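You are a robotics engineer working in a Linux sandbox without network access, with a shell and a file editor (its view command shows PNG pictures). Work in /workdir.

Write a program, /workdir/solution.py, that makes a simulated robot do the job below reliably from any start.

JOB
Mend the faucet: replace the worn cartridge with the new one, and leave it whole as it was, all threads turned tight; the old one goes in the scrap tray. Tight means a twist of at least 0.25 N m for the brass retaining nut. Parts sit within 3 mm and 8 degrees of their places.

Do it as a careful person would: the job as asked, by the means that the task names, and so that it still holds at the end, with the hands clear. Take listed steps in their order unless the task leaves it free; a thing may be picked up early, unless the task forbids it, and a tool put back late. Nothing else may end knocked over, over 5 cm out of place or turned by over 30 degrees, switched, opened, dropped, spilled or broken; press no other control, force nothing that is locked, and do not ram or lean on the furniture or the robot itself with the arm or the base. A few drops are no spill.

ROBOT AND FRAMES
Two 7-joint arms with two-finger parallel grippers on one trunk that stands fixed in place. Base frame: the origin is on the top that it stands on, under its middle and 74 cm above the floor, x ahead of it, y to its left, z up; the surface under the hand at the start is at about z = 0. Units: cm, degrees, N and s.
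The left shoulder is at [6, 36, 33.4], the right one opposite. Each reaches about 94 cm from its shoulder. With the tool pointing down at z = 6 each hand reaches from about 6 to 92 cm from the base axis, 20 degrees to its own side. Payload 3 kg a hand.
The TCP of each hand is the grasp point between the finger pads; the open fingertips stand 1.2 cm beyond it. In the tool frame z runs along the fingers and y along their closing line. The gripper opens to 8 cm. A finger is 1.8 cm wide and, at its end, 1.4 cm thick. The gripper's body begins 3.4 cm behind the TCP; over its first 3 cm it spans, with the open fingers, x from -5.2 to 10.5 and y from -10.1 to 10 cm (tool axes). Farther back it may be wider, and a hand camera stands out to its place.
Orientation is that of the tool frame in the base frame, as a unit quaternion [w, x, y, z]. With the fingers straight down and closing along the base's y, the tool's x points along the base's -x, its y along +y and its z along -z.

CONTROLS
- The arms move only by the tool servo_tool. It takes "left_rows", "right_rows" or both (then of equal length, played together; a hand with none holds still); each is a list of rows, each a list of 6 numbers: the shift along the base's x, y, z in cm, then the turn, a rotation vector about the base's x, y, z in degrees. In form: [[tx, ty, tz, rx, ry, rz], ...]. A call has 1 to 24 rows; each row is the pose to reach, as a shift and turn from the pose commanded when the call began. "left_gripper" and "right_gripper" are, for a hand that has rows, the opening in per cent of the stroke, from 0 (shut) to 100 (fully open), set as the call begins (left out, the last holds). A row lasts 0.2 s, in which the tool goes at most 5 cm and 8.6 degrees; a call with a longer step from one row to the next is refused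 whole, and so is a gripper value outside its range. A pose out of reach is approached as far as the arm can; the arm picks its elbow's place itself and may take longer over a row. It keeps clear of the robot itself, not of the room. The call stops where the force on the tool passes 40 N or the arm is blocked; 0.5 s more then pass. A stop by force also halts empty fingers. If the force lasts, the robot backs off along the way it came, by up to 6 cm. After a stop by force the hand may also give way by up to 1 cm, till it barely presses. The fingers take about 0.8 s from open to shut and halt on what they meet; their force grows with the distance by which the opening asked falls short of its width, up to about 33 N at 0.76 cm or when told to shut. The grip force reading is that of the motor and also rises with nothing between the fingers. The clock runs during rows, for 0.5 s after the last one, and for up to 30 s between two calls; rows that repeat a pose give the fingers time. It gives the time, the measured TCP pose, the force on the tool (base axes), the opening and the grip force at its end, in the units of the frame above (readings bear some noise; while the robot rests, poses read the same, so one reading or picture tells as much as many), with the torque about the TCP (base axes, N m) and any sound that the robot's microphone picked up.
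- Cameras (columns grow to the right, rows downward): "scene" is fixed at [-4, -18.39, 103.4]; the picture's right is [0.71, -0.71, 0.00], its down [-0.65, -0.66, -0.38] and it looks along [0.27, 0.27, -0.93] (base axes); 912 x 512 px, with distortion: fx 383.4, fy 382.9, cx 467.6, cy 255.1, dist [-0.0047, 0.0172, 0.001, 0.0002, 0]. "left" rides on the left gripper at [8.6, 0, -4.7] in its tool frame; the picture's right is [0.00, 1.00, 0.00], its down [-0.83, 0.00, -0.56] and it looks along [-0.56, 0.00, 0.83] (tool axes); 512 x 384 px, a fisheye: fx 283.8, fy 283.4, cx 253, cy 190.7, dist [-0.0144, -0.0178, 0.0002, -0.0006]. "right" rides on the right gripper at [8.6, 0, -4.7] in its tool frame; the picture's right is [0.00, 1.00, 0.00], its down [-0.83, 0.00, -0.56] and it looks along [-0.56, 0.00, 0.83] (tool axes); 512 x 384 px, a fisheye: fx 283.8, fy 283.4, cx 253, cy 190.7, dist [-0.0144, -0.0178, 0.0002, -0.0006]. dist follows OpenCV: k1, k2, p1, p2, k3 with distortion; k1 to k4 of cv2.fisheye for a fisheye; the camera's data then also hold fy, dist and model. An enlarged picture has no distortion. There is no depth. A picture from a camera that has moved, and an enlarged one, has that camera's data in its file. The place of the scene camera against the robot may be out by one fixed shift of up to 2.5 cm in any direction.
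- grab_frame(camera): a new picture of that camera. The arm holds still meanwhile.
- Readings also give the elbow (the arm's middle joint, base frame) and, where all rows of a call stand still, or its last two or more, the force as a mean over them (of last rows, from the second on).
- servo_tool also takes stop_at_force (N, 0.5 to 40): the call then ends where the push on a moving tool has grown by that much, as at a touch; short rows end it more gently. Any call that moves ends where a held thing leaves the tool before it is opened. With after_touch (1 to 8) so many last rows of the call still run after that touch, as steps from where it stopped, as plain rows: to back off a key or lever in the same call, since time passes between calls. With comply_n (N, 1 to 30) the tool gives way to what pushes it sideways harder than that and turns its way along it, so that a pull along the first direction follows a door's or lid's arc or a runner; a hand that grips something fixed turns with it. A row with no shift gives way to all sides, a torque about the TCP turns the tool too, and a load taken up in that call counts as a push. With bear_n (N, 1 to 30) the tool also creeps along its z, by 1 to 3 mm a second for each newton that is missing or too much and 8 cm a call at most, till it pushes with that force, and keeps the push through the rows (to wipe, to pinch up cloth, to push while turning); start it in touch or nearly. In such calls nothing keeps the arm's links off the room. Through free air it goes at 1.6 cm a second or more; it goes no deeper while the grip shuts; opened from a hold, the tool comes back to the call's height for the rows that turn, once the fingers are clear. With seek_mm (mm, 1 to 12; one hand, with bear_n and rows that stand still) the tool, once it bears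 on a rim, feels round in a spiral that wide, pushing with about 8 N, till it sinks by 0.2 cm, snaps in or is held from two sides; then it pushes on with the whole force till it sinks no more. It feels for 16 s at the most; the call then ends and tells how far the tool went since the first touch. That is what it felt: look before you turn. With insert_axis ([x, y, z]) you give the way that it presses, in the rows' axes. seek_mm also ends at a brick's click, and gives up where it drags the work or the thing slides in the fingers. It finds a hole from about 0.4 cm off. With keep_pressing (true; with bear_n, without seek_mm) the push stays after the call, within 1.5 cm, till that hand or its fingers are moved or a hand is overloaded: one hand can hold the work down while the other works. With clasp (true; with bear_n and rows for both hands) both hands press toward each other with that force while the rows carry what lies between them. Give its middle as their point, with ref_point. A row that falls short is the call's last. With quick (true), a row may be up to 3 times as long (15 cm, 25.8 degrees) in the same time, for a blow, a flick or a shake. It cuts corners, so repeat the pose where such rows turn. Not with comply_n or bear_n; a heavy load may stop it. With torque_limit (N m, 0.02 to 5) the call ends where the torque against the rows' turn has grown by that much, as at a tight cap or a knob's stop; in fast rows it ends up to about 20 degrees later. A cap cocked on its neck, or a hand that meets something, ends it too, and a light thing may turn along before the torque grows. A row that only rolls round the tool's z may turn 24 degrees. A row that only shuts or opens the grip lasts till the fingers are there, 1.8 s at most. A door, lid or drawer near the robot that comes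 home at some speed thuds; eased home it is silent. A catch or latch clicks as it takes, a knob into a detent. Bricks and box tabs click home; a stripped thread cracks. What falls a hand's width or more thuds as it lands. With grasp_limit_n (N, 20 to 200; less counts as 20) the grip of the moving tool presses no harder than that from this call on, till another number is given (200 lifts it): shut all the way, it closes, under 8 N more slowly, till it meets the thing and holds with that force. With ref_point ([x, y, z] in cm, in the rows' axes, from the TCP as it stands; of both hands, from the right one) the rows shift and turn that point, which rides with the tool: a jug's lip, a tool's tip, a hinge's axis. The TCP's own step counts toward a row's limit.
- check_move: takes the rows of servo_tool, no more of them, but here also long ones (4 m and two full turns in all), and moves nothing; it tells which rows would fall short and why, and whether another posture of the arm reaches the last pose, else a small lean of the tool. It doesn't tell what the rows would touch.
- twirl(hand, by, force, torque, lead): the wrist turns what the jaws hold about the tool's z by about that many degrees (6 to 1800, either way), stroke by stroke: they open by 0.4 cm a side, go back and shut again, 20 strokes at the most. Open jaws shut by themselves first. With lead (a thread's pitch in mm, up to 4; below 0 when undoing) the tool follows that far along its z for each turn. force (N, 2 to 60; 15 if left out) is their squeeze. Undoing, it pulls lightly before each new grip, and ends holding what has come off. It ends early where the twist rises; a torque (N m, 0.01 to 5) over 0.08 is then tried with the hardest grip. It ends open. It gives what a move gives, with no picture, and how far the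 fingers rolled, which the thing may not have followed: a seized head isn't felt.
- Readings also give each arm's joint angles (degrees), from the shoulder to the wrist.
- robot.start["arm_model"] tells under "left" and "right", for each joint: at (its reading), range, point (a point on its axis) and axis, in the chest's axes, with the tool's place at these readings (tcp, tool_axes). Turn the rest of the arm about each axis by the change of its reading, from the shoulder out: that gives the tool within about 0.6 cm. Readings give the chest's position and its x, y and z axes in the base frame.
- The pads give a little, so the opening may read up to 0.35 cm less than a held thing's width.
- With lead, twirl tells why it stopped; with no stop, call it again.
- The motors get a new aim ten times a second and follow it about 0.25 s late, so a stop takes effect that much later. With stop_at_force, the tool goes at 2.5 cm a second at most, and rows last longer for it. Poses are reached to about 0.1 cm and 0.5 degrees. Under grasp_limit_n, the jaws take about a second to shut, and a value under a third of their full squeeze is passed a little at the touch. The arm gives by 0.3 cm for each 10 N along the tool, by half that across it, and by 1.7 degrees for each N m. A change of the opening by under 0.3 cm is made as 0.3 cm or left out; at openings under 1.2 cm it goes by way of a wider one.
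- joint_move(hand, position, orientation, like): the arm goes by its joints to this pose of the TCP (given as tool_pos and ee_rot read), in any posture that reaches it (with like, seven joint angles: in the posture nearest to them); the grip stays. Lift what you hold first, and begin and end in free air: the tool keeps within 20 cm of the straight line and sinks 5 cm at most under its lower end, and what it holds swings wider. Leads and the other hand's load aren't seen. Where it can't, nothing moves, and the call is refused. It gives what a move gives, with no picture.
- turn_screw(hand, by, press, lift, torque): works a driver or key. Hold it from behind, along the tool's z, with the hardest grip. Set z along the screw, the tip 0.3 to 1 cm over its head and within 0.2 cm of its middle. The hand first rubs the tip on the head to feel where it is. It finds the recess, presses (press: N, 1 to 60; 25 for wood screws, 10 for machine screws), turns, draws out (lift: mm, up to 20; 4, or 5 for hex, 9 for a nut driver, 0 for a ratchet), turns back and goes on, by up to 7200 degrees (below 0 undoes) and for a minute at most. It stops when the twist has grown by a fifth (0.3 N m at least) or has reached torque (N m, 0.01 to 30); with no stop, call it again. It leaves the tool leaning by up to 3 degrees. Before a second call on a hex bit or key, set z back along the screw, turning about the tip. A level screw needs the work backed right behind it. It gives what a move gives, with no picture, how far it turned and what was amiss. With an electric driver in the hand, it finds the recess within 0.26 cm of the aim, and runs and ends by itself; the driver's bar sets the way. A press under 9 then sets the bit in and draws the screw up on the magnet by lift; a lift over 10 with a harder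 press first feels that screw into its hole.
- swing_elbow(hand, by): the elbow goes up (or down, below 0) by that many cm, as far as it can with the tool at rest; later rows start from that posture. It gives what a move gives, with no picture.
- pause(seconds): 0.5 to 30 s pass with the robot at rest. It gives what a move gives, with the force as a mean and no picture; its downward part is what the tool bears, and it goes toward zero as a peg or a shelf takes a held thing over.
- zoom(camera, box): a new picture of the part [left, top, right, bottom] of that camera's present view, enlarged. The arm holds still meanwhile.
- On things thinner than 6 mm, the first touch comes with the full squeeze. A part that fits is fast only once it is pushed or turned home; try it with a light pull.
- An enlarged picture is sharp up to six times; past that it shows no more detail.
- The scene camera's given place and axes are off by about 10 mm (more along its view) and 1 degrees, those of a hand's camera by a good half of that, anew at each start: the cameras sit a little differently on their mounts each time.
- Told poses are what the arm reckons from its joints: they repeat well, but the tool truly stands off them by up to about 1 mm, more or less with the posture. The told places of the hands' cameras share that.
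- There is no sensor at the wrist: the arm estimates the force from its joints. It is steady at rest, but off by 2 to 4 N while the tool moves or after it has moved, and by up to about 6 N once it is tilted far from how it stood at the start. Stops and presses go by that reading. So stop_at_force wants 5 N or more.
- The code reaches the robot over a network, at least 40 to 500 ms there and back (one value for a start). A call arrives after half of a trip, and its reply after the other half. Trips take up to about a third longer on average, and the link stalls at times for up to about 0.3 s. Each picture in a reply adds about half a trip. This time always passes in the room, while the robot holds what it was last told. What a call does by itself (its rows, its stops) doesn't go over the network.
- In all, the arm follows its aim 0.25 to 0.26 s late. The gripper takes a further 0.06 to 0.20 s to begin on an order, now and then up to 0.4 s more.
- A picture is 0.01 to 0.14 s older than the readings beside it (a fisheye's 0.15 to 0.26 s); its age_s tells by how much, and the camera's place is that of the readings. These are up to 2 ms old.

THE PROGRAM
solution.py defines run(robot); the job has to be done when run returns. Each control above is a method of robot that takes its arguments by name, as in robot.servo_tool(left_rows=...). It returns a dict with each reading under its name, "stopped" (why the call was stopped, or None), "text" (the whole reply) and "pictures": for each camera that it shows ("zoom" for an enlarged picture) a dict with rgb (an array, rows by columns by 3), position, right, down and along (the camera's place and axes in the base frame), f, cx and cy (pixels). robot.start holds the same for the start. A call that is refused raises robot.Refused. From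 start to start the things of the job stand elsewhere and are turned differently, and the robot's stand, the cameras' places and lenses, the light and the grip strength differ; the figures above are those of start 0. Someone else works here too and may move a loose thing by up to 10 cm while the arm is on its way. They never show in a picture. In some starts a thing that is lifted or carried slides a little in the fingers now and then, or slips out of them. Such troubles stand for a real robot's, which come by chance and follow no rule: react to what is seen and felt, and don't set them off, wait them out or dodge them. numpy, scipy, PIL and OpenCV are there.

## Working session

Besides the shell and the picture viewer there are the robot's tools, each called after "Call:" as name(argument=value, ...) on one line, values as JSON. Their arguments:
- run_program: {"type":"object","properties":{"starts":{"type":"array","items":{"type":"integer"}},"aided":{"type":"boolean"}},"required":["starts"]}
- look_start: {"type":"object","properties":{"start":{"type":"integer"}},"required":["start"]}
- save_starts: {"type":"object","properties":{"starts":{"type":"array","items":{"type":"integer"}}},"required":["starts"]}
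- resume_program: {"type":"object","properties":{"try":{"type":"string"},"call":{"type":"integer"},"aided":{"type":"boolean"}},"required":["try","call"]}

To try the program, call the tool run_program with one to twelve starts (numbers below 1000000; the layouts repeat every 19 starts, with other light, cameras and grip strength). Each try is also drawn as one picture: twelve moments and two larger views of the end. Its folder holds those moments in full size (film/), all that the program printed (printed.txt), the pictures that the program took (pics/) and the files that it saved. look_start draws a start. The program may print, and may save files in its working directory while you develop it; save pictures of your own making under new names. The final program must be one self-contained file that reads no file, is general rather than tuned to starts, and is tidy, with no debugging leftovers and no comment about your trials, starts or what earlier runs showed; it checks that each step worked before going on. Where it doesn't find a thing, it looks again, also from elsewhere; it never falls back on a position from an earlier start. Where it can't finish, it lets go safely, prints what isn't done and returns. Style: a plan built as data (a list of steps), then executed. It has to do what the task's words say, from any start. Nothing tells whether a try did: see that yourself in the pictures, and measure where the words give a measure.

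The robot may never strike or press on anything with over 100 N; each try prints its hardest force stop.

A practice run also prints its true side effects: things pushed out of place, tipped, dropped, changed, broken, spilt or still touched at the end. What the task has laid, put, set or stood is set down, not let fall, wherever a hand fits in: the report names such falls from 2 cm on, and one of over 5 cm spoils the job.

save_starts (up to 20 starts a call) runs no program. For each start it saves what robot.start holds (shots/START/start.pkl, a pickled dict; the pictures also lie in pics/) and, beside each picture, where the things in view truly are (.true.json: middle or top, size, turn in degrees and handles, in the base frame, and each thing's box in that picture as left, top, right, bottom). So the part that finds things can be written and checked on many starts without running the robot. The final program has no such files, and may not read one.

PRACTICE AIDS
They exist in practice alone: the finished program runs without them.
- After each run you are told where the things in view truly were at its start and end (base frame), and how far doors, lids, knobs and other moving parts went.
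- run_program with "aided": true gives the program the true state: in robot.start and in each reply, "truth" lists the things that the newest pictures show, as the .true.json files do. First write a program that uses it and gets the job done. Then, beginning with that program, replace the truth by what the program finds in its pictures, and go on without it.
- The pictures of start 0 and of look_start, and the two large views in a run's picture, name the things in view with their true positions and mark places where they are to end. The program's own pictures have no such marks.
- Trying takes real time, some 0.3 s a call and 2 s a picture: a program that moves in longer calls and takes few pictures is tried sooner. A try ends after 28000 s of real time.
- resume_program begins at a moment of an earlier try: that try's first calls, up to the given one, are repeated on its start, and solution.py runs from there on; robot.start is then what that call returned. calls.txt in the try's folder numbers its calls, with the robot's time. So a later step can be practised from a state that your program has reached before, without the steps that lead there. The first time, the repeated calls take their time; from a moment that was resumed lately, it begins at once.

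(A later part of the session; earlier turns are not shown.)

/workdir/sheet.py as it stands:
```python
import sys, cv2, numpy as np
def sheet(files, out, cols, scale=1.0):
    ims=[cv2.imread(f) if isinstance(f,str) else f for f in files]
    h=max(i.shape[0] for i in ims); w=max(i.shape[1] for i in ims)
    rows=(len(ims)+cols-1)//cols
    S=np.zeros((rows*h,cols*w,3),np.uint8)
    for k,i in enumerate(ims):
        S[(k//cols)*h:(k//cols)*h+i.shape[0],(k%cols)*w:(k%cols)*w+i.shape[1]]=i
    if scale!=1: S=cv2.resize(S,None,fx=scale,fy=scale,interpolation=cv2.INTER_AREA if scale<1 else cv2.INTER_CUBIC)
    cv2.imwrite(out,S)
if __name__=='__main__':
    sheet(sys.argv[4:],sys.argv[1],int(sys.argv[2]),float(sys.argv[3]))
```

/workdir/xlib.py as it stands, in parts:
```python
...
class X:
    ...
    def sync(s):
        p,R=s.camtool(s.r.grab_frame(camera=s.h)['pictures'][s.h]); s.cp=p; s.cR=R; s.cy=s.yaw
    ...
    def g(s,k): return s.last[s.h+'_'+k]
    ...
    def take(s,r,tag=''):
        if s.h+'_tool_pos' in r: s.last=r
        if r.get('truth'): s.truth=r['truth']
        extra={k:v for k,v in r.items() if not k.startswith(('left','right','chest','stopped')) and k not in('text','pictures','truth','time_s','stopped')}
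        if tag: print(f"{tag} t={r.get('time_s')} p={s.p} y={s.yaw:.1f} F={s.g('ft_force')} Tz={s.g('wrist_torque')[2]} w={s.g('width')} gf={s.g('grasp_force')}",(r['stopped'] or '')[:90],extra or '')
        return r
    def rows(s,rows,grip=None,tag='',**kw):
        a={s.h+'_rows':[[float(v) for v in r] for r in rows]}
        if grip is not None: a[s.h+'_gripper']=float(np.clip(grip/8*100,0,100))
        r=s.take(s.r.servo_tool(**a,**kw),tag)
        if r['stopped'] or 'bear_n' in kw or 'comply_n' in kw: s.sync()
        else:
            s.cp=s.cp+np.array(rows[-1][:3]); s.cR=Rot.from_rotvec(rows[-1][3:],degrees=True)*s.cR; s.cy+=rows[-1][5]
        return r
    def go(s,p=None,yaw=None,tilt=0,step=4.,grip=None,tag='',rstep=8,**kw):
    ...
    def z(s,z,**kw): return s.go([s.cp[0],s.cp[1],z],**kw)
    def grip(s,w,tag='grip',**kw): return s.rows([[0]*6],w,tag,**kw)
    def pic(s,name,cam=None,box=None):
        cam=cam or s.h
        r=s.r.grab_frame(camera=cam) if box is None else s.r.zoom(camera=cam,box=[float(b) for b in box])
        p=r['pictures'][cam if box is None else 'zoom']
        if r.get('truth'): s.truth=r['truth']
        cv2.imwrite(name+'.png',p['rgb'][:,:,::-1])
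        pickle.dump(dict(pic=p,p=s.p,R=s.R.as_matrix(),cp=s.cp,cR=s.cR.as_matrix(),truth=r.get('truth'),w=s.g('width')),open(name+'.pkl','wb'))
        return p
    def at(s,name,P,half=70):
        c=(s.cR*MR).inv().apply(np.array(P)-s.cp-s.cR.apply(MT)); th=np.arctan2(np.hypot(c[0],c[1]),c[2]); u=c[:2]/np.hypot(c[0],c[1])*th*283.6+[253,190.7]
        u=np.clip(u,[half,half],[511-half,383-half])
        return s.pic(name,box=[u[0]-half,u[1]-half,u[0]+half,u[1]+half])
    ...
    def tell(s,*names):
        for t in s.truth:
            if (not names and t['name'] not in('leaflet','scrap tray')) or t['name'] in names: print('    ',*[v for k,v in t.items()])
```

View /workdir/v/a.png

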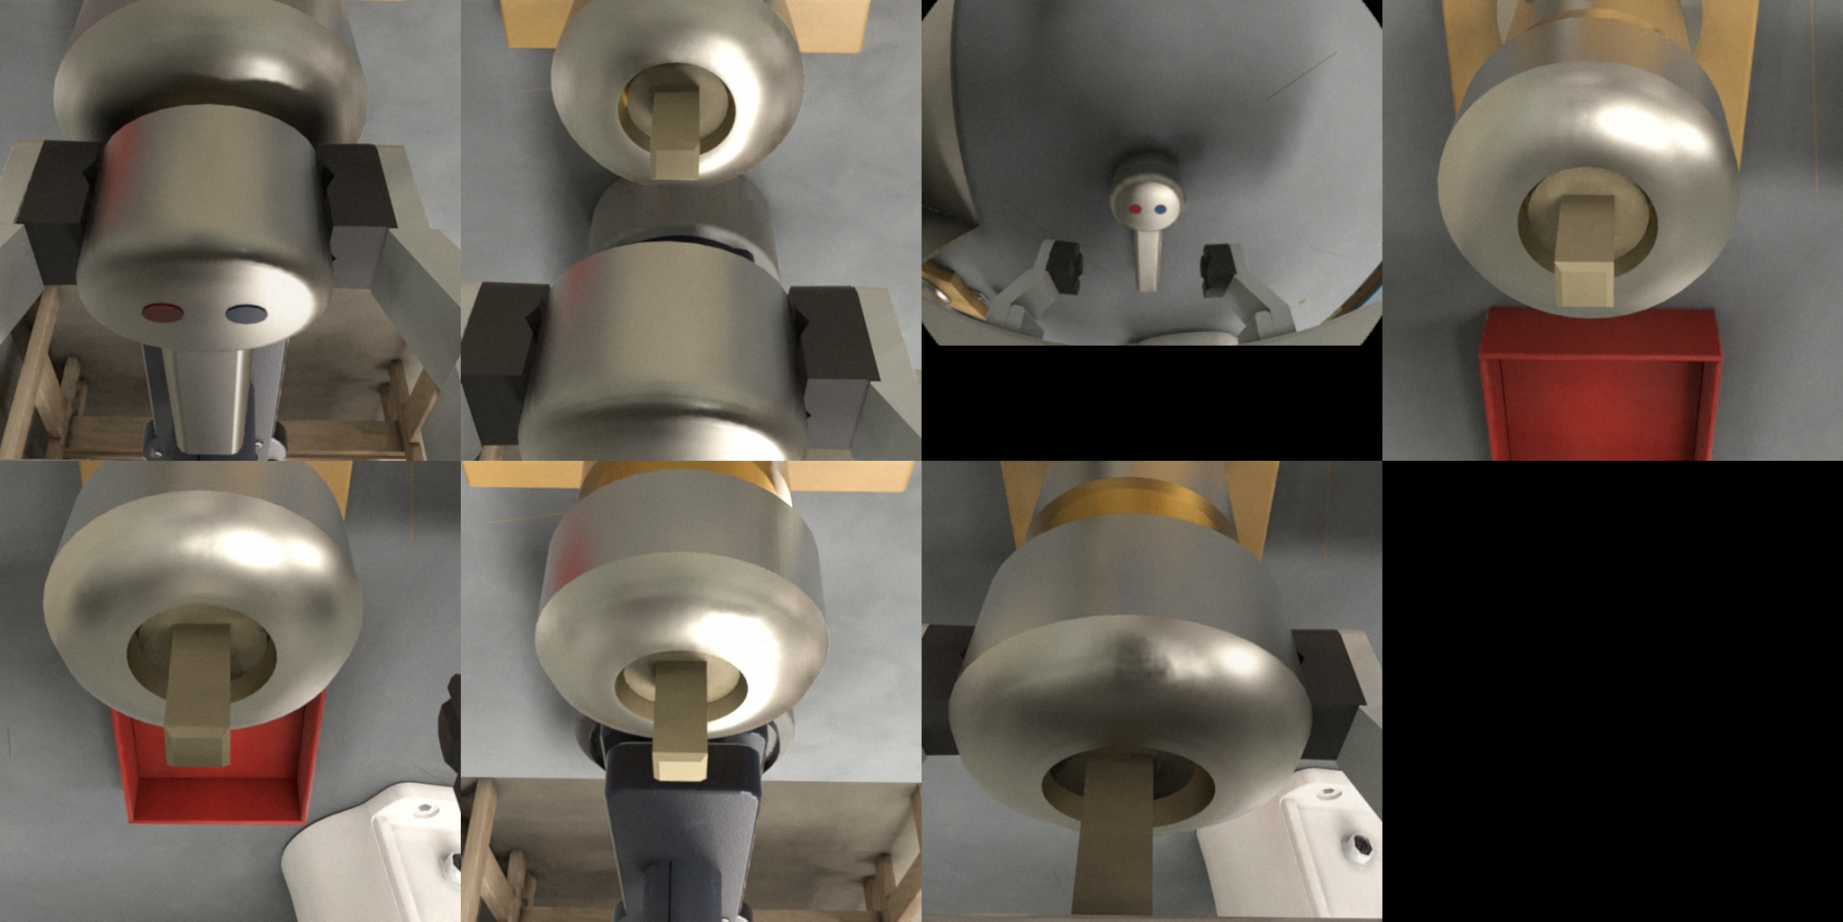

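```bash
cd /workdir; grep -n . runs/005_start1/calls.txt | sed -n 22,30p; cat > e.py <<'EOF'
def run(robot):
    x=X(robot); F=np.array([17.37,0,0])
    x.go(F+[0,0,12.2],90); x.take(robot.pause(seconds=.5),'p'); x.grip(0)
    for i in range(8):
        x.z(12.2+.1*(i+1),step=.05,tag='pull')
    x.pic('d4'); x.tell('trim dome')
EOF
cat xlib.py e.py > solution.py
```

```text
22:22 27.9 s zoom
23:23 30.9 s servo_tool
24:24 31.0 s zoom
25:25 34.0 s servo_tool
26:26 35.1 s servo_tool
27:27 36.8 s servo_tool
28:28 36.8 s zoom
29:29 38.1 s servo_tool
30:30 38.2 s grab_frame
```

Call:
resume_program(try="005_start1", call=25, aided=true)

```text
start 1: the program ran to its end; ended at 46 s after 13 calls; force stops 0; side effects: faucet dome is still touched; picture: runs/006_start1/film.png
truly, at the start (base frame, cm): cartridge middle [18.3, -14.8, 3.4], turned -58.0 degrees; faucet lever middle [14.2, 0.0, 14.8], turned -90.0 degrees; trim dome middle [17.5, 0.0, 11.9], turned -90.0 degrees; scrap tray top [17.5, 20.0, 0.4], turned -90.0 degrees; leaflet middle [44.9, 1.7, 13.3], turned -100.0 degrees
truly, at the end (base frame, cm): cartridge middle [18.3, -14.8, 3.4], turned -58.0 degrees; brass retaining nut middle [17.5, 0.0, 11.2], turned -90.0 degrees; trim dome middle [17.5, 0.0, 12.7], turned -90.0 degrees; worn cartridge middle [17.3, 0.0, 11.9], turned -90.0 degrees; scrap tray top [17.5, 20.0, 0.4], turned -90.0 degrees; scrap tray middle [17.5, 20.0, 1.5], turned -90.0 degrees; leaflet middle [44.9, 1.7, 13.3], turned -100.0 degrees
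p t=36.0 p=[17.36  0.07 12.15] y=90.0 F=[1.8, 0.4, -0.7] Tz=-0.09 w=7.96 gf=0.1  
grip t=37.7 p=[17.44  0.07 12.3 ] y=90.0 F=[3.4, -0.2, 4.4] Tz=0.03 w=5.8 gf=43.9  {'heard': 'pop'}
pull t=38.6 p=[17.45  0.07 12.3 ] y=90.0 F=[2.2, 1.1, 0.5] Tz=0.06 w=5.8 gf=44.4  
pull t=39.6 p=[17.44  0.07 12.39] y=90.0 F=[1.4, 1.5, -1.1] Tz=0.01 w=5.8 gf=43.9  
pull t=40.7 p=[17.46  0.06 12.46] y=90.0 F=[2.4, -0.3, -1.1] Tz=0.01 w=5.8 gf=43.9  
pull t=41.7 p=[17.46  0.08 12.58] y=90.0 F=[2.4, -1.2, -0.6] Tz=-0.09 w=5.8 gf=44.4  
pull t=42.6 p=[17.45  0.07 12.66] y=90.0 F=[0.9, -0.1, -0.8] Tz=0.0 w=5.8 gf=43.8  
pull t=43.6 p=[17.44  0.09 12.75] y=90.0 F=[0.7, -0.4, -0.6] Tz=0.06 w=5.8 gf=43.8  
pull t=44.5 p=[17.45  0.06 12.83] y=90.0 F=[2.0, -0.1, -1.7] Tz=0.0 w=5.8 gf=44.2  
pull t=45.7 p=[17.44  0.08 12.91] y=90.0 F=[0.5, -0.4, -0.3] Tz=0.0 w=5.8 gf=43.9  
     trim dome [17.5, 0.0, 12.7] [6.2, 5.9, 3.1] -90.0 0 [11.1, 14.2]
```

```bash
cd /workdir; cat > e.py <<'EOF'
def run(robot):
    x=X(robot); F=np.array([17.37,0,0])
    x.z(12.4)
    for i in range(7):
        x.z(12.3-.12*(i),step=.06,tag='push')
    x.pic('d4'); x.tell('trim dome')
    for i in range(7):
        x.z(11.9+.15*(i),step=.08,tag='pull')
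    x.z(19,step=1); x.at('d5',F+[0,0,14],100); x.go([36,-40,19],90); x.z(3); x.z(1,step=.15,stop_at_force=6,tag='down'); x.grip(8); x.z(8); x.at('d6',[36,-40,2],80); x.tell('trim dome')
    x.z(20); x.go(F+[0,0,18],90); x.at('n0',F+[0,0,12],70); x.go(F+[3,0,20],180,tilt=-30); x.at('n1',F+[0,0,12],70)
    x.go(F+[0,0,20],90); x.z(12.2); x.grip(0); x.at('n2',F+[0,0,12],100)
    for i in range(6):
        x.go(None,90+5*(i+1),rstep=2,tag='turn')
    x.at('n3',F+[0,0,12],100); x.tell('brass retaining nut','trim dome')
EOF
cat xlib.py e.py > solution.py
```

```text
(no output)
```

Call:
resume_program(try="006_start1", call=38, aided=true)

```text
start 1: the program ran to its end; ended at 90 s after 42 calls; force stops 0; side effects: none; picture: runs/007_start1/film.png
truly, at the start (base frame, cm): cartridge middle [18.3, -14.8, 3.4], turned -58.0 degrees; faucet lever middle [14.2, 0.0, 14.8], turned -90.0 degrees; trim dome middle [17.5, 0.0, 11.9], turned -90.0 degrees; scrap tray top [17.5, 20.0, 0.4], turned -90.0 degrees; leaflet middle [44.9, 1.7, 13.3], turned -100.0 degrees
truly, at the end (base frame, cm): cartridge middle [18.3, -14.8, 3.4], turned -58.0 degrees; faucet lever middle [33.1, -30.1, 1.1], turned -91.0 degrees; brass retaining nut middle [17.5, 0.0, 11.2], turned -90.0 degrees; trim dome middle [32.0, -32.9, 2.9], turned -83.0 degrees; worn cartridge middle [17.3, 0.0, 11.9], turned -90.0 degrees; scrap tray top [17.5, 20.0, 0.4], turned -90.0 degrees; leaflet middle [44.9, 1.7, 13.3], turned -100.0 degrees; scrap tray middle [17.5, 20.0, 1.5], turned -90.0 degrees
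push t=47.5 p=[17.45  0.08 12.39] y=90.0 F=[1.2, -0.1, 0.4] Tz=-0.06 w=5.8 gf=43.9  
push t=48.5 p=[17.47  0.09 12.32] y=90.0 F=[1.1, -0.7, 0.1] Tz=-0.09 w=5.8 gf=44.0  
push t=49.8 p=[17.47  0.11 12.31] y=90.0 F=[0.9, -2.2, 3.9] Tz=-0.1 w=5.8 gf=44.3  
push t=50.7 p=[17.47  0.11 12.3 ] y=90.0 F=[-0.7, -2.7, 11.8] Tz=-0.08 w=5.8 gf=44.1  
push t=51.9 p=[17.47  0.13 12.31] y=89.9 F=[3.0, -3.1, 6.3] Tz=-0.09 w=5.8 gf=44.2  
push t=52.8 p=[17.47  0.13 12.29] y=89.9 F=[1.4, -5.4, 18.5] Tz=-0.08 w=5.8 gf=44.3  
push t=54.0 p=[17.48  0.14 12.3 ] y=89.9 F=[3.3, -4.6, 16.3] Tz=-0.15 w=5.8 gf=43.9  
     trim dome [17.5, 0.1, 12.0] [6.2, 5.9, 3.1] -90.0 0 [10.5, 13.6]
pull t=55.6 p=[17.47  0.12 12.31] y=89.9 F=[3.4, -2.9, 8.6] Tz=-0.13 w=5.8 gf=43.7  
pull t=56.5 p=[17.46  0.1  12.31] y=90.0 F=[3.5, -2.2, 5.7] Tz=-0.13 w=5.8 gf=44.0  
pull t=57.5 p=[17.45  0.09 12.32] y=90.0 F=[4.5, -3.0, -0.1] Tz=-0.1 w=5.8 gf=44.3  
pull t=58.4 p=[17.44  0.08 12.4 ] y=90.0 F=[2.3, -1.3, -1.7] Tz=-0.1 w=5.8 gf=44.1  
pull t=59.4 p=[17.46  0.06 12.53] y=90.0 F=[1.8, -0.4, -0.9] Tz=-0.11 w=5.8 gf=44.0  
pull t=60.3 p=[17.44  0.08 12.68] y=90.0 F=[2.0, 0.4, -1.8] Tz=-0.15 w=5.8 gf=44.3  
pull t=61.3 p=[17.44  0.05 12.84] y=90.0 F=[1.8, -2.0, -2.1] Tz=-0.13 w=5.8 gf=43.6  
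down t=68.7 p=[ 32.43 -32.41   3.62] y=90.0 F=[1.8, -0.1, 1.8] Tz=0.0 w=5.84 gf=44.0 stopped in row 2 (right hand): the force on the tool changed by as much as was asked; the  
grip t=69.9 p=[ 32.44 -32.32   3.58] y=90.0 F=[0.8, -0.3, -2.2] Tz=-0.08 w=8.0 gf=0.0  
     trim dome [32.0, -32.9, 2.9] [6.2, 5.9, 3.1] -83.0 31 [-0.3, 6.1]
grip t=83.3 p=[19.66 -4.93 12.46] y=90.2 F=[0.1, -0.4, -0.8] Tz=-0.15 w=0.0 gf=23.3  
turn t=84.5 p=[19.67 -4.93 12.45] y=94.9 F=[-0.7, -0.2, -1.0] Tz=-0.08 w=0.0 gf=23.0  
turn t=85.7 p=[19.68 -4.93 12.45] y=100.4 F=[2.1, 0.3, -0.4] Tz=-0.07 w=0.0 gf=23.3  
turn t=86.8 p=[19.68 -4.92 12.44] y=105.0 F=[1.6, 0.6, -1.6] Tz=-0.27 w=0.0 gf=22.7  
turn t=88.0 p=[19.67 -4.91 12.46] y=110.1 F=[0.9, -0.3, -0.9] Tz=-0.12 w=0.0 gf=23.9  
turn t=89.1 p=[19.67 -4.91 12.44] y=115.1 F=[1.7, -1.0, 0.2] Tz=-0.09 w=0.0 gf=22.5  
turn t=90.3 p=[19.68 -4.89 12.44] y=120.3 F=[0.6, -2.9, -2.0] Tz=-0.07 w=0.0 gf=23.0  
     brass retaining nut [17.5, 0.0, 11.2] [5.4, 5.1, 2.5] -90.0 0 [10.0, 12.5]
     trim dome [32.0, -32.9, 2.9] [6.2, 5.9, 3.1] -83.0 31 [-0.3, 6.1]
```

```bash
cd /workdir; cat > e.py <<'EOF'
def run(robot):
    x=X(robot); F=np.array([17.37,0,0])
    x.z(12.3)
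    for i in range(6):
        x.z(11.7-.15*(i),step=.15,tag='push'); x.take(robot.pause(seconds=.5),'   p')
    x.pic('d4'); x.tell('trim dome')
    x.z(12.3); x.grip(8); x.pic('d4'); x.tell('trim dome'); x.grip(0);  x.pic('d4'); x.tell('trim dome')
    x.z(19,step=1);  x.at('d5',F+[0,0,14],100); r=x.go([36,-40,19],90); print(r['text'][:300]); print([l for l in r['text'].split('\n') if not l.startswith(('left','chest'))][1:])
EOF
cat xlib.py e.py > solution.py
```

```text
(no output)
```

Call:
resume_program(try="006_start1", call=38, aided=true)

```text
start 1: the program ran to its end; ended at 68 s after 24 calls; force stops 1, the hardest at 42 N; side effects: faucet dome is still touched; picture: runs/008_start1/film.png
truly, at the start (base frame, cm): cartridge middle [18.3, -14.8, 3.4], turned -58.0 degrees; faucet lever middle [14.2, 0.0, 14.8], turned -90.0 degrees; trim dome middle [17.5, 0.0, 11.9], turned -90.0 degrees; scrap tray top [17.5, 20.0, 0.4], turned -90.0 degrees; leaflet middle [44.9, 1.7, 13.3], turned -100.0 degrees
truly, at the end (base frame, cm): cartridge middle [18.3, -14.8, 3.4], turned -58.0 degrees; pressure ring middle [17.5, 0.0, 11.6], turned -90.0 degrees; faucet lever middle [32.9, -30.2, 1.1], turned -90.0 degrees; brass retaining nut middle [17.5, 0.0, 11.2], turned -90.0 degrees; trim dome middle [32.5, -32.4, 18.7], turned -90.0 degrees; worn cartridge middle [17.3, 0.0, 11.9], turned -90.0 degrees; scrap tray top [17.5, 20.0, 0.4], turned -90.0 degrees; leaflet middle [44.9, 1.7, 13.3], turned -100.0 degrees
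2, -2.0, 14.1] Tz=-0.01 w=5.8 gf=43.7  
   p t=49.2 p=[17.48  0.11 12.28] y=90.0 F=[4.5, -2.3, 9.4] Tz=-0.05 w=5.8 gf=43.9  
push t=50.2 p=[17.49  0.06 12.18] y=90.0 F=[4.3, -7.2, 18.9] Tz=0.1 w=5.8 gf=44.2  {'heard': 'snap'}
   p t=51.2 p=[17.49  0.06 12.18] y=90.0 F=[4.4, -7.1, 18.7] Tz=0.11 w=5.8 gf=43.8  
push t=52.2 p=[17.49  0.06 12.18] y=90.0 F=[4.5, -8.1, 21.3] Tz=0.12 w=5.8 gf=44.2  
   p t=53.3 p=[17.49  0.06 12.18] y=90.0 F=[4.4, -8.6, 22.1] Tz=0.12 w=5.8 gf=44.3  
push t=54.0 p=[17.49  0.06 12.18] y=90.0 F=[4.1, -10.0, 27.4] Tz=0.08 w=5.8 gf=44.0  
   p t=55.0 p=[17.49  0.06 12.17] y=90.0 F=[3.8, -10.6, 28.1] Tz=0.1 w=5.8 gf=44.1  
push t=56.0 p=[17.49  0.06 12.17] y=90.0 F=[3.8, -12.2, 31.9] Tz=0.09 w=5.8 gf=44.1  
   p t=57.1 p=[17.49  0.06 12.17] y=90.0 F=[3.7, -12.2, 31.9] Tz=0.11 w=5.8 gf=43.6  
push t=58.5 p=[17.49  0.06 12.17] y=90.0 F=[2.0, 0.6, 0.8] Tz=0.15 w=5.8 gf=44.0 stopped in row 2 (right hand): the force on the tool passed its limit at 42 N (the reading {'stops so far': '1, the hardest at 42 N'}
   p t=59.6 p=[17.49  0.06 12.17] y=90.0 F=[2.0, 1.0, 0.5] Tz=0.16 w=5.8 gf=44.4  {'stops so far': '1, the hardest at 42 N'}
     trim dome [17.5, 0.0, 11.9] [6.2, 5.9, 3.1] -90.0 0 [10.4, 13.5]
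grip t=61.5 p=[17.49  0.12 12.27] y=90.0 F=[2.2, -0.8, -2.5] Tz=0.0 w=8.0 gf=0.1  {'stops so far': '1, the hardest at 42 N'}
     trim dome [17.5, 0.0, 11.9] [6.2, 5.9, 3.1] -90.0 0 [10.4, 13.5]
grip t=63.3 p=[17.48  0.12 12.27] y=90.0 F=[2.3, -0.8, -2.6] Tz=0.0 w=5.82 gf=43.5  {'stops so far': '1, the hardest at 42 N'}
     trim dome [17.5, 0.0, 11.9] [6.2, 5.9, 3.1] -90.0 0 [10.4, 13.5]
time_s: 68.4
left_tool_pos: [47.62, 22.06, 34.52]
left_ee_rot: [0.0, 0.0, 1.0, 0.0]
left_ft_force: [1.7, 0.2, 1.8]
left_wrist_torque: [-0.12, 0.18, 0.09]
left_width: 8.0
left_grasp_force: 0.2
left_joint angles: [8.5, -19.6, 9.3, 137.3, 3.5, 62.1, 15.7]
left_elbow: [2.9, 35.08, 65.89]
right_tool_pos:
['right_tool_pos: [32.5, -32.31, 18.97]', 'right_ee_rot: [0.0, -0.707, 0.707, 0.0]', 'right_ft_force: [0.8, 0.8, -0.7]', 'right_wrist_torque: [0.03, 0.18, -0.01]', 'right_width: 5.82', 'right_grasp_force: 43.4', 'right_joint angles: [-44.1, -71.3, 67.1, 172.2, 64.9, 74.4, -126.6]', 'right_elbow: [-9.5, -10.43, 46.6]', "right hand out of reach, approached as far as the arm can: row 10 (row 10: the arm would meet the robot's body; short by 1.1 cm and 0.0 degrees)", "right joints allow a turn about the tool's z of: [0.0, -90.0]", 'stops so far: 1, the hardest at 42 N']
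```

```bash
cd /workdir
python3 - <<'EOF'
s=open('xlib.py').read()
s=s.replace("        if r['stopped'] or 'bear_n' in kw","        if 'out of reach' in r['text']: print('SHORT',[l for l in r['text'].split('\\n') if 'out of reach' in l])\n        if r['stopped'] or 'out of reach' in r['text'] or 'bear_n' in kw")
s=s.replace("'chest','stopped'","'chest','stop'")
open('xlib.py','w').write(s)
EOF
cat > e.py <<'EOF'
def run(robot):
    x=X(robot); F=np.array([17.45,0.03,0])
    x.z(19,step=1); x.go([46,-40,19],90); x.z(3); x.z(1,step=.15,stop_at_force=6,tag='down'); x.grip(8); x.z(8); x.at('d6',[46,-40,2],80); x.tell('trim dome')
    x.z(20); x.go(F+[0,0,18],90); x.at('n0',F+[0,0,12],70); x.go(F+[3,0,20],180,tilt=-30); x.at('n1',F+[0,0,12],70)
    x.go(F+[0,0,20],90); x.z(12.2); x.grip(0); x.at('n2',F+[0,0,12],100)
    for i in range(6):
        x.go(None,90+5*(i+1),rstep=2,tag='turn')
    x.at('n3',F+[0,0,12],100); x.tell('brass retaining nut','trim dome')
EOF
cat xlib.py e.py > solution.py
```

```text
(no output)
```

Call:
resume_program(try="006_start1", call=38, aided=true)

```text
start 1: the program ran to its end; ended at 78 s after 25 calls; force stops 0; side effects: faucet nut is still touched; picture: runs/009_start1/film.png
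truly, at the start (base frame, cm): cartridge middle [18.3, -14.8, 3.4], turned -58.0 degrees; faucet lever middle [14.2, 0.0, 14.8], turned -90.0 degrees; trim dome middle [17.5, 0.0, 11.9], turned -90.0 degrees; scrap tray top [17.5, 20.0, 0.4], turned -90.0 degrees; leaflet middle [44.9, 1.7, 13.3], turned -100.0 degrees
truly, at the end (base frame, cm): cartridge middle [18.3, -14.8, 3.4], turned -58.0 degrees; pressure ring middle [17.5, 0.0, 11.6], turned -90.0 degrees; faucet lever middle [32.9, -30.2, 1.1], turned -90.0 degrees; brass retaining nut middle [17.5, 0.0, 11.3], turned -60.0 degrees; trim dome middle [45.9, -40.1, 1.6], turned -90.0 degrees; worn cartridge middle [17.3, 0.0, 11.9], turned -90.0 degrees; scrap tray top [17.5, 20.0, 0.4], turned -90.0 degrees; scrap tray middle [17.5, 20.0, 1.5], turned -90.0 degrees; leaflet middle [44.9, 1.7, 13.3], turned -100.0 degrees
down t=54.4 p=[ 45.93 -39.99   2.3 ] y=90.0 F=[2.3, 0.3, 0.3] Tz=-0.1 w=5.78 gf=43.5 stopped in row 8 (right hand): the force on the tool changed by as much as was asked; the  
grip t=55.4 p=[ 45.93 -39.99   2.29] y=90.0 F=[2.4, 0.4, 0.2] Tz=-0.11 w=7.98 gf=0.0  
     trim dome [45.9, -40.1, 1.6] [6.2, 5.9, 3.1] -90.0 0 [0.0, 3.1]
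grip t=71.0 p=[17.48  0.08 12.23] y=90.2 F=[-1.0, -2.7, 3.2] Tz=0.11 w=5.12 gf=44.0  
turn t=72.2 p=[17.48  0.08 12.23] y=94.8 F=[0.7, 2.2, -1.7] Tz=-0.18 w=5.12 gf=43.9  
turn t=73.4 p=[17.47  0.08 12.24] y=100.0 F=[2.4, 4.2, -0.2] Tz=-0.11 w=5.12 gf=43.6  
turn t=74.5 p=[17.47  0.08 12.24] y=105.0 F=[-0.5, -2.8, 2.2] Tz=-0.13 w=5.12 gf=43.9  
turn t=75.7 p=[17.46  0.08 12.24] y=110.1 F=[2.8, 1.2, 0.0] Tz=-0.04 w=5.12 gf=43.1  
turn t=76.8 p=[17.46  0.08 12.24] y=115.2 F=[1.5, -0.1, -0.1] Tz=-0.1 w=5.12 gf=44.3  
turn t=78.0 p=[17.45  0.08 12.25] y=120.1 F=[4.7, 4.1, -0.5] Tz=-0.11 w=5.12 gf=43.8  
     brass retaining nut [17.5, 0.0, 11.3] [5.4, 5.1, 2.5] -60.0 0 [10.0, 12.5]
     trim dome [45.9, -40.1, 1.6] [6.2, 5.9, 3.1] -90.0 0 [0.0, 3.1]
```

```bash
cd /workdir; R=$(ls -d runs/* | tail -1); tail -1 $R/calls.txt; python3 sheet.py v/a.png 3 0.9 $R/{d6,n0,n1,n2,n3}.png runs/008_start1/d5.png
```

```text
63 78.1 s zoom
```

View /workdir/v/a.png

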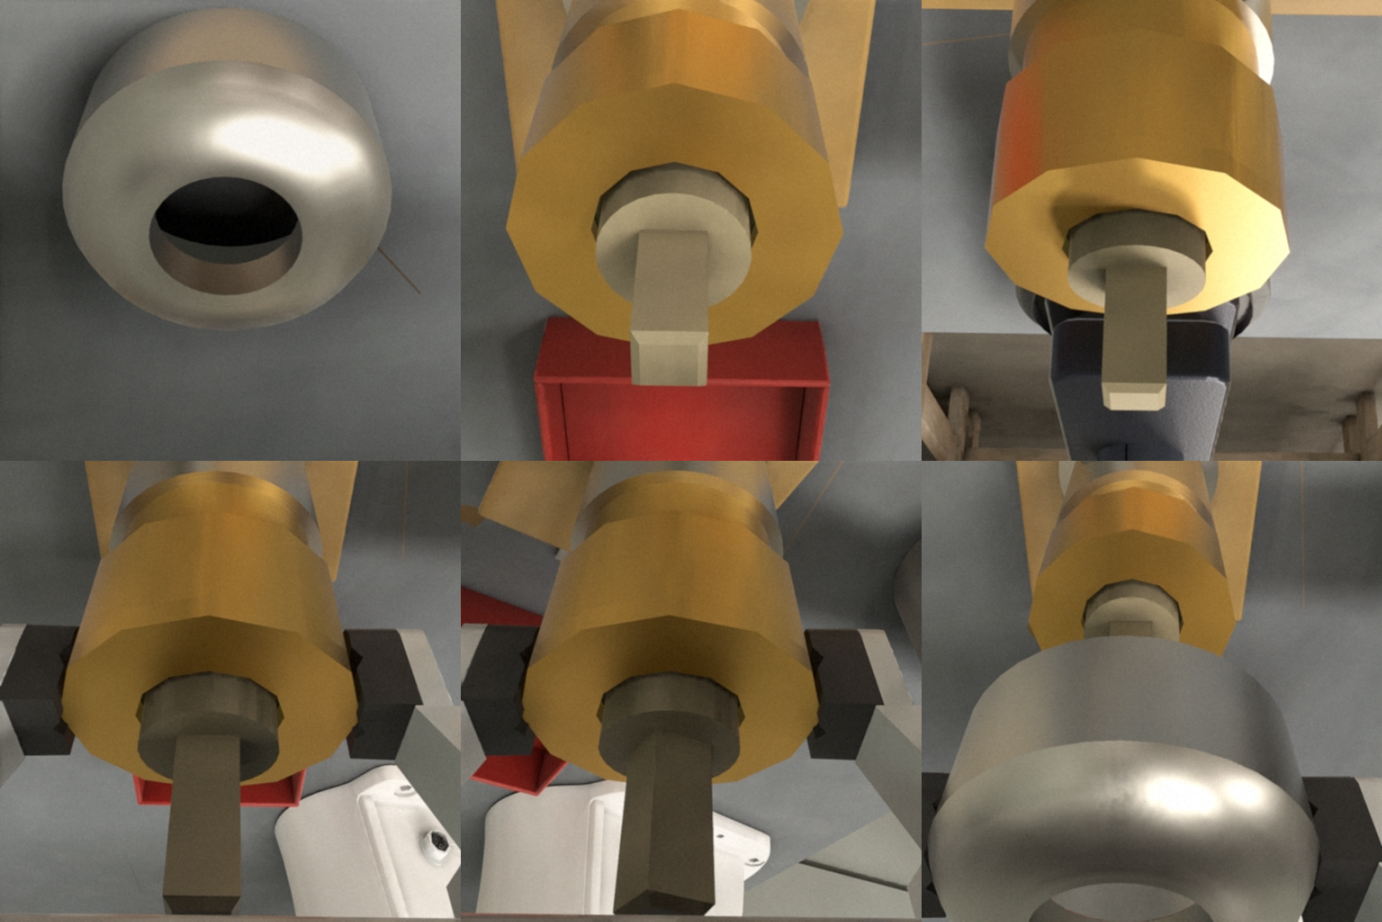

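```bash
cd /workdir; cat >> xlib.py <<'EOF'
    def twirl(s,**kw):
        r=s.take(s.r.twirl(hand=s.h,**kw),'twirl'); print('   |',[l for l in r['text'].split('\n') if not l.startswith(('left','right_','chest','time'))]); s.sync(); return r
EOF
cat > e.py <<'EOF'
def run(robot):
    x=X(robot); F=np.array([17.47,0.08,0])
    for i in range(3):
        x.twirl(by=-360,force=30,lead=-2); x.at(f't{i}',F+[0,0,12],100); x.tell('brass retaining nut')
        if x.g('width')<5.3: break
EOF
cat xlib.py e.py > solution.py
```

```text
(no output)
```

Call:
resume_program(try="009_start1", call=63, aided=true)

```text
start 1: the program ran to its end; ended at 185 s after 10 calls; force stops 0; side effects: faucet nut is still touched; picture: runs/010_start1/film.png
truly, at the start (base frame, cm): cartridge middle [18.3, -14.8, 3.4], turned -58.0 degrees; faucet lever middle [14.2, 0.0, 14.8], turned -90.0 degrees; trim dome middle [17.5, 0.0, 11.9], turned -90.0 degrees; scrap tray top [17.5, 20.0, 0.4], turned -90.0 degrees; leaflet middle [44.9, 1.7, 13.3], turned -100.0 degrees
truly, at the end (base frame, cm): cartridge middle [18.3, -14.8, 3.4], turned -58.0 degrees; faucet lever middle [32.9, -30.2, 1.1], turned -90.0 degrees; brass retaining nut middle [17.5, 0.0, 12.2], turned -59.0 degrees; trim dome middle [45.9, -40.0, 1.6], turned -90.0 degrees; worn cartridge middle [17.3, 0.0, 11.9], turned -89.0 degrees; scrap tray top [17.5, 20.0, 0.4], turned -90.0 degrees; scrap tray middle [17.5, 20.0, 1.5], turned -90.0 degrees; leaflet middle [44.9, 1.7, 13.3], turned -100.0 degrees
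twirl t=112.7 p=[17.5  -0.   12.09] y=120.4 F=[1.5, -1.5, 0.1] Tz=-0.05 w=6.52 gf=0.1  {'fingers rolled': -360.0, 'strokes': 4}
   | ['fingers rolled: -360.0', 'strokes: 4']
     brass retaining nut [17.5, 0.0, 11.4] [5.4, 5.1, 2.5] -60.0 0 [10.2, 12.7]
twirl t=149.4 p=[17.49  0.04 12.33] y=120.8 F=[0.4, -0.7, -0.4] Tz=-0.04 w=6.52 gf=0.0  {'fingers rolled': -360.0, 'strokes': 4}
   | ['fingers rolled: -360.0', 'strokes: 4']
     brass retaining nut [17.5, 0.0, 11.6] [5.4, 5.1, 2.5] -59.0 0 [10.3, 12.8]
twirl t=185.0 p=[17.52 -0.   12.92] y=121.1 F=[1.8, -0.6, -0.2] Tz=-0.12 w=5.12 gf=27.7 it has come off its thread and is still held {'fingers rolled': -360.0, 'strokes': 4}
   | ['fingers rolled: -360.0', 'strokes: 4', 'stopped: it has come off its thread and is still held']
     brass retaining nut [17.5, 0.0, 12.2] [5.4, 5.1, 2.5] -59.0 0 [10.9, 13.4]
```

```bash
cd /workdir; cat > e.py <<'EOF'
def run(robot):
    x=X(robot); F=np.array([17.47,0.05,0])
    x.z(14,step=.3,tag='up',grip=0); x.z(19.5,step=1); x.at('n4',F+[0,0,14],100); x.go([46,-28,19.5],120); x.z(3); x.z(1,step=.15,stop_at_force=6,tag='down'); x.grip(8); x.z(8); x.at('n5',[46,-28,2],80); x.tell('brass retaining nut')
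    x.z(20); x.go(F+[0,0,18],90); x.at('r0',F+[0,0,12],60); x.go(F+[-2,0,19],0,tilt=-20); x.at('r1',F+[0,0,12],60); x.tell('pressure ring','worn cartridge')
    x.go(F+[0,0,20],90); x.z(12.55,grip=5); x.grip(3.9); x.grip(3.3); x.at('r2',F+[0,0,12],80); x.grip(0);  x.at('r3',F+[0,0,12],80)
    x.z(14,step=.2,tag='up'); x.z(18,step=1); x.at('r4',F+[0,0,15],100); x.tell('pressure ring','worn cartridge')
    x.go([40,-52,18],90); x.z(3); x.z(1,step=.15,stop_at_force=6,tag='down'); x.grip(5); x.z(6); x.at('r5',[40,-52,1],60); x.tell('pressure ring')
    x.z(20); x.go(F+[0,0,18],90); x.at('w0',F+[0,0,12],60); x.go(F+[0,0,17],0); x.at('w1',F+[0,0,12],60)
    x.z(12.8); x.grip(0); x.at('w2',F+[0,0,12],90); x.z(14,step=.1,tag='up'); x.z(17,step=.4,tag='up'); x.z(19); x.at('w3',F+[0,0,14],100); x.tell('worn cartridge')
    x.go(F+[0,20,19],90,tag='tray'); print(x.g('joint angles'))
    x.z(6); x.z(3,step=.15,stop_at_force=6,tag='down'); x.grip(5); x.z(12);  x.at('w4',F+[0,20,3],70); x.tell('worn cartridge')
    x.z(20); x.go(F+[0,0,17],90); x.at('b0',F+[0,0,11],50); x.go(F+[0,0,14],0); x.at('b1',F+[0,0,11],70); x.go(F+[0,0,14],180); x.at('b2',F+[0,0,11],70)
EOF
cat xlib.py e.py > solution.py
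```

```text
(no output)
```

Call:
resume_program(try="010_start1", call=73, aided=true)

```text
start 1: the program ran to its end; ended at 284 s after 72 calls; force stops 0; side effects: none; picture: runs/011_start1/film.png
truly, at the start (base frame, cm): cartridge middle [18.3, -14.8, 3.4], turned -58.0 degrees; faucet lever middle [14.2, 0.0, 14.8], turned -90.0 degrees; trim dome middle [17.5, 0.0, 11.9], turned -90.0 degrees; scrap tray top [17.5, 20.0, 0.4], turned -90.0 degrees; leaflet middle [44.9, 1.7, 13.3], turned -100.0 degrees
truly, at the end (base frame, cm): cartridge middle [18.3, -14.8, 3.4], turned -58.0 degrees; pressure ring middle [29.0, -25.9, 0.5], turned -89.0 degrees; faucet lever middle [32.9, -30.2, 1.1], turned -90.0 degrees; brass retaining nut middle [46.0, -27.9, 1.3], turned -61.0 degrees; trim dome middle [45.9, -40.0, 1.6], turned -90.0 degrees; worn cartridge middle [20.8, 19.0, 2.0], turned 166.0 degrees; scrap tray top [17.4, 20.0, 0.4], turned -90.0 degrees; scrap tray middle [17.4, 20.0, 1.5], turned -90.0 degrees; leaflet middle [50.0, -0.1, 13.3], turned -87.0 degrees
ees)"]
SHORT ['right hand out of reach, approached as far as the arm can: row 1 (row 1: joint 2, 4 at its end (1 is at the shoulder); short by 2.9 cm and 0.0 degrees)']
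down t=221.6 p=[ 29.24 -25.73  15.69] y=90.1 F=[-0.2, -0.6, -0.6] Tz=-0.04 w=3.52 gf=42.6  
SHORT ['right hand out of reach, approached as far as the arm can: row 11 (row 11: joint 2, 4 at its end (1 is at the shoulder); short by 0.3 cm and 0.0 degrees)']
down t=224.7 p=[ 29.46 -25.63  14.05] y=90.1 F=[2.1, 0.3, 1.1] Tz=0.14 w=3.52 gf=42.7  
SHORT ['right hand out of reach, approached as far as the arm can: row 12 (row 12: joint 2, 4 at its end (1 is at the shoulder); short by 0.3 cm and 0.0 degrees)']
down t=230.2 p=[ 29.49 -25.67  10.58] y=90.1 F=[1.6, -0.2, 1.7] Tz=0.09 w=3.52 gf=42.9  
down t=235.6 p=[ 29.22 -25.72   7.19] y=90.2 F=[1.9, 1.2, -0.8] Tz=-0.01 w=3.52 gf=42.5  
down t=240.8 p=[ 29.15 -25.76   3.68] y=90.2 F=[1.9, 0.2, 0.0] Tz=-0.03 w=3.52 gf=42.5  
down t=245.6 p=[ 29.04 -25.87   1.4 ] y=90.2 F=[2.6, 1.4, 1.1] Tz=-0.05 w=3.52 gf=42.4 stopped in row 18 (right hand): the force on the tool changed by as much as was asked; the 
grip t=246.8 p=[ 29.04 -25.87   1.4 ] y=90.2 F=[2.7, 1.5, 0.3] Tz=-0.04 w=5.02 gf=0.1  
     pressure ring [29.0, -25.9, 0.5] [3.8, 3.6, 1.0] -89.0 0 [0.0, 1.0]
SHORT ['right hand out of reach, approached as far as the arm can: row 1 (row 1: joint 4 at its end (1 is at the shoulder); short by 0.5 cm and 0.0 degrees)']
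SHORT ["right hand out of reach, approached as far as the arm can: row 7 (row 7: the arm would meet the robot's body; short by 2.2 cm and 0.0 degrees)"]
grip t=256.3 p=[17.48  0.1  12.83] y=-0.1 F=[0.3, -1.7, 1.9] Tz=-0.05 w=2.24 gf=43.8  
up t=259.4 p=[17.44  0.11 13.97] y=-0.1 F=[1.3, 0.1, -1.0] Tz=-0.03 w=2.24 gf=43.9  
up t=261.5 p=[17.45  0.04 16.98] y=0.0 F=[1.5, 0.4, -1.1] Tz=-0.13 w=2.24 gf=44.3  
     worn cartridge [17.3, 0.0, 18.1] [3.5, 3.9, 6.8] -89.0 0 [14.7, 21.5]
tray t=265.9 p=[17.53 17.45 18.99] y=78.1 F=[1.4, 0.1, 0.3] Tz=-0.09 w=0.0 gf=30.7 stopped in row 11 (right hand): the held thing left the tool; the commanded pose is now th {'heard': 'thud'}
[29.3, 16.9, 49.0, 126.5, -18.4, 43.8, 12.6]
down t=269.8 p=[17.59 17.48  5.12] y=78.1 F=[1.3, -1.8, 1.3] Tz=0.15 w=0.0 gf=30.8 stopped in row 9 (right hand): the force on the tool changed by as much as was asked; the  
grip t=271.2 p=[17.53 17.46  5.15] y=78.1 F=[-0.1, 0.4, 1.2] Tz=0.07 w=5.02 gf=0.0  
     worn cartridge [20.8, 19.0, 2.0] [3.5, 3.9, 6.8] 166.0 90 [-0.6, 4.6]
```

```bash
cd /workdir; R=$(ls -d runs/* | tail -1); tail -1 $R/calls.txt; cat $R/printed.txt | head -12 | cut -c1-150; python3 sheet.py v/a.png 4 0.9 $R/{n4,n5,r0,r1,r2,r3,r4,r5,w0,w1,w2,w3,w4,b0,b1,b2}.png
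```

```text
145 283.7 s zoom
up t=186.7 p=[17.56 -0.04 14.05] y=121.1 F=[-0.2, -0.6, -3.7] Tz=-0.07 w=5.12 gf=43.3  
down t=195.1 p=[ 46.04 -27.91   2.04] y=120.0 F=[1.6, 0.4, 0.6] Tz=-0.17 w=5.12 gf=43.0 stopped in row 9 (right hand): the force on the tool changed b
grip t=196.3 p=[ 46.03 -27.91   2.03] y=120.0 F=[1.5, 0.4, 0.4] Tz=-0.17 w=8.0 gf=0.0  
     brass retaining nut [46.0, -27.9, 1.3] [5.4, 5.1, 2.5] -61.0 0 [0.0, 2.5]
     pressure ring [17.5, 0.0, 11.6] [3.8, 3.6, 1.0] -89.0 0 [11.1, 12.1]
     worn cartridge [17.3, 0.0, 11.9] [3.5, 3.9, 6.8] -89.0 0 [8.5, 15.3]
grip t=209.6 p=[17.5   0.07 12.57] y=90.2 F=[0.4, 1.4, -0.1] Tz=0.22 w=3.9 gf=0.0  
grip t=210.5 p=[17.49  0.07 12.56] y=90.2 F=[0.5, 1.3, -0.1] Tz=0.21 w=3.56 gf=17.0  
grip t=211.6 p=[17.49  0.07 12.56] y=90.2 F=[0.4, 1.3, 0.0] Tz=0.22 w=3.52 gf=42.1  
up t=213.9 p=[17.5   0.02 13.95] y=90.2 F=[1.2, -1.2, -1.2] Tz=-0.1 w=3.52 gf=42.0  
     pressure ring [17.5, 0.0, 17.1] [3.8, 3.6, 1.0] -89.0 0 [16.6, 17.6]
     worn cartridge [17.3, 0.0, 11.9] [3.5, 3.9, 6.8] -89.0 0 [8.5, 15.3]
```

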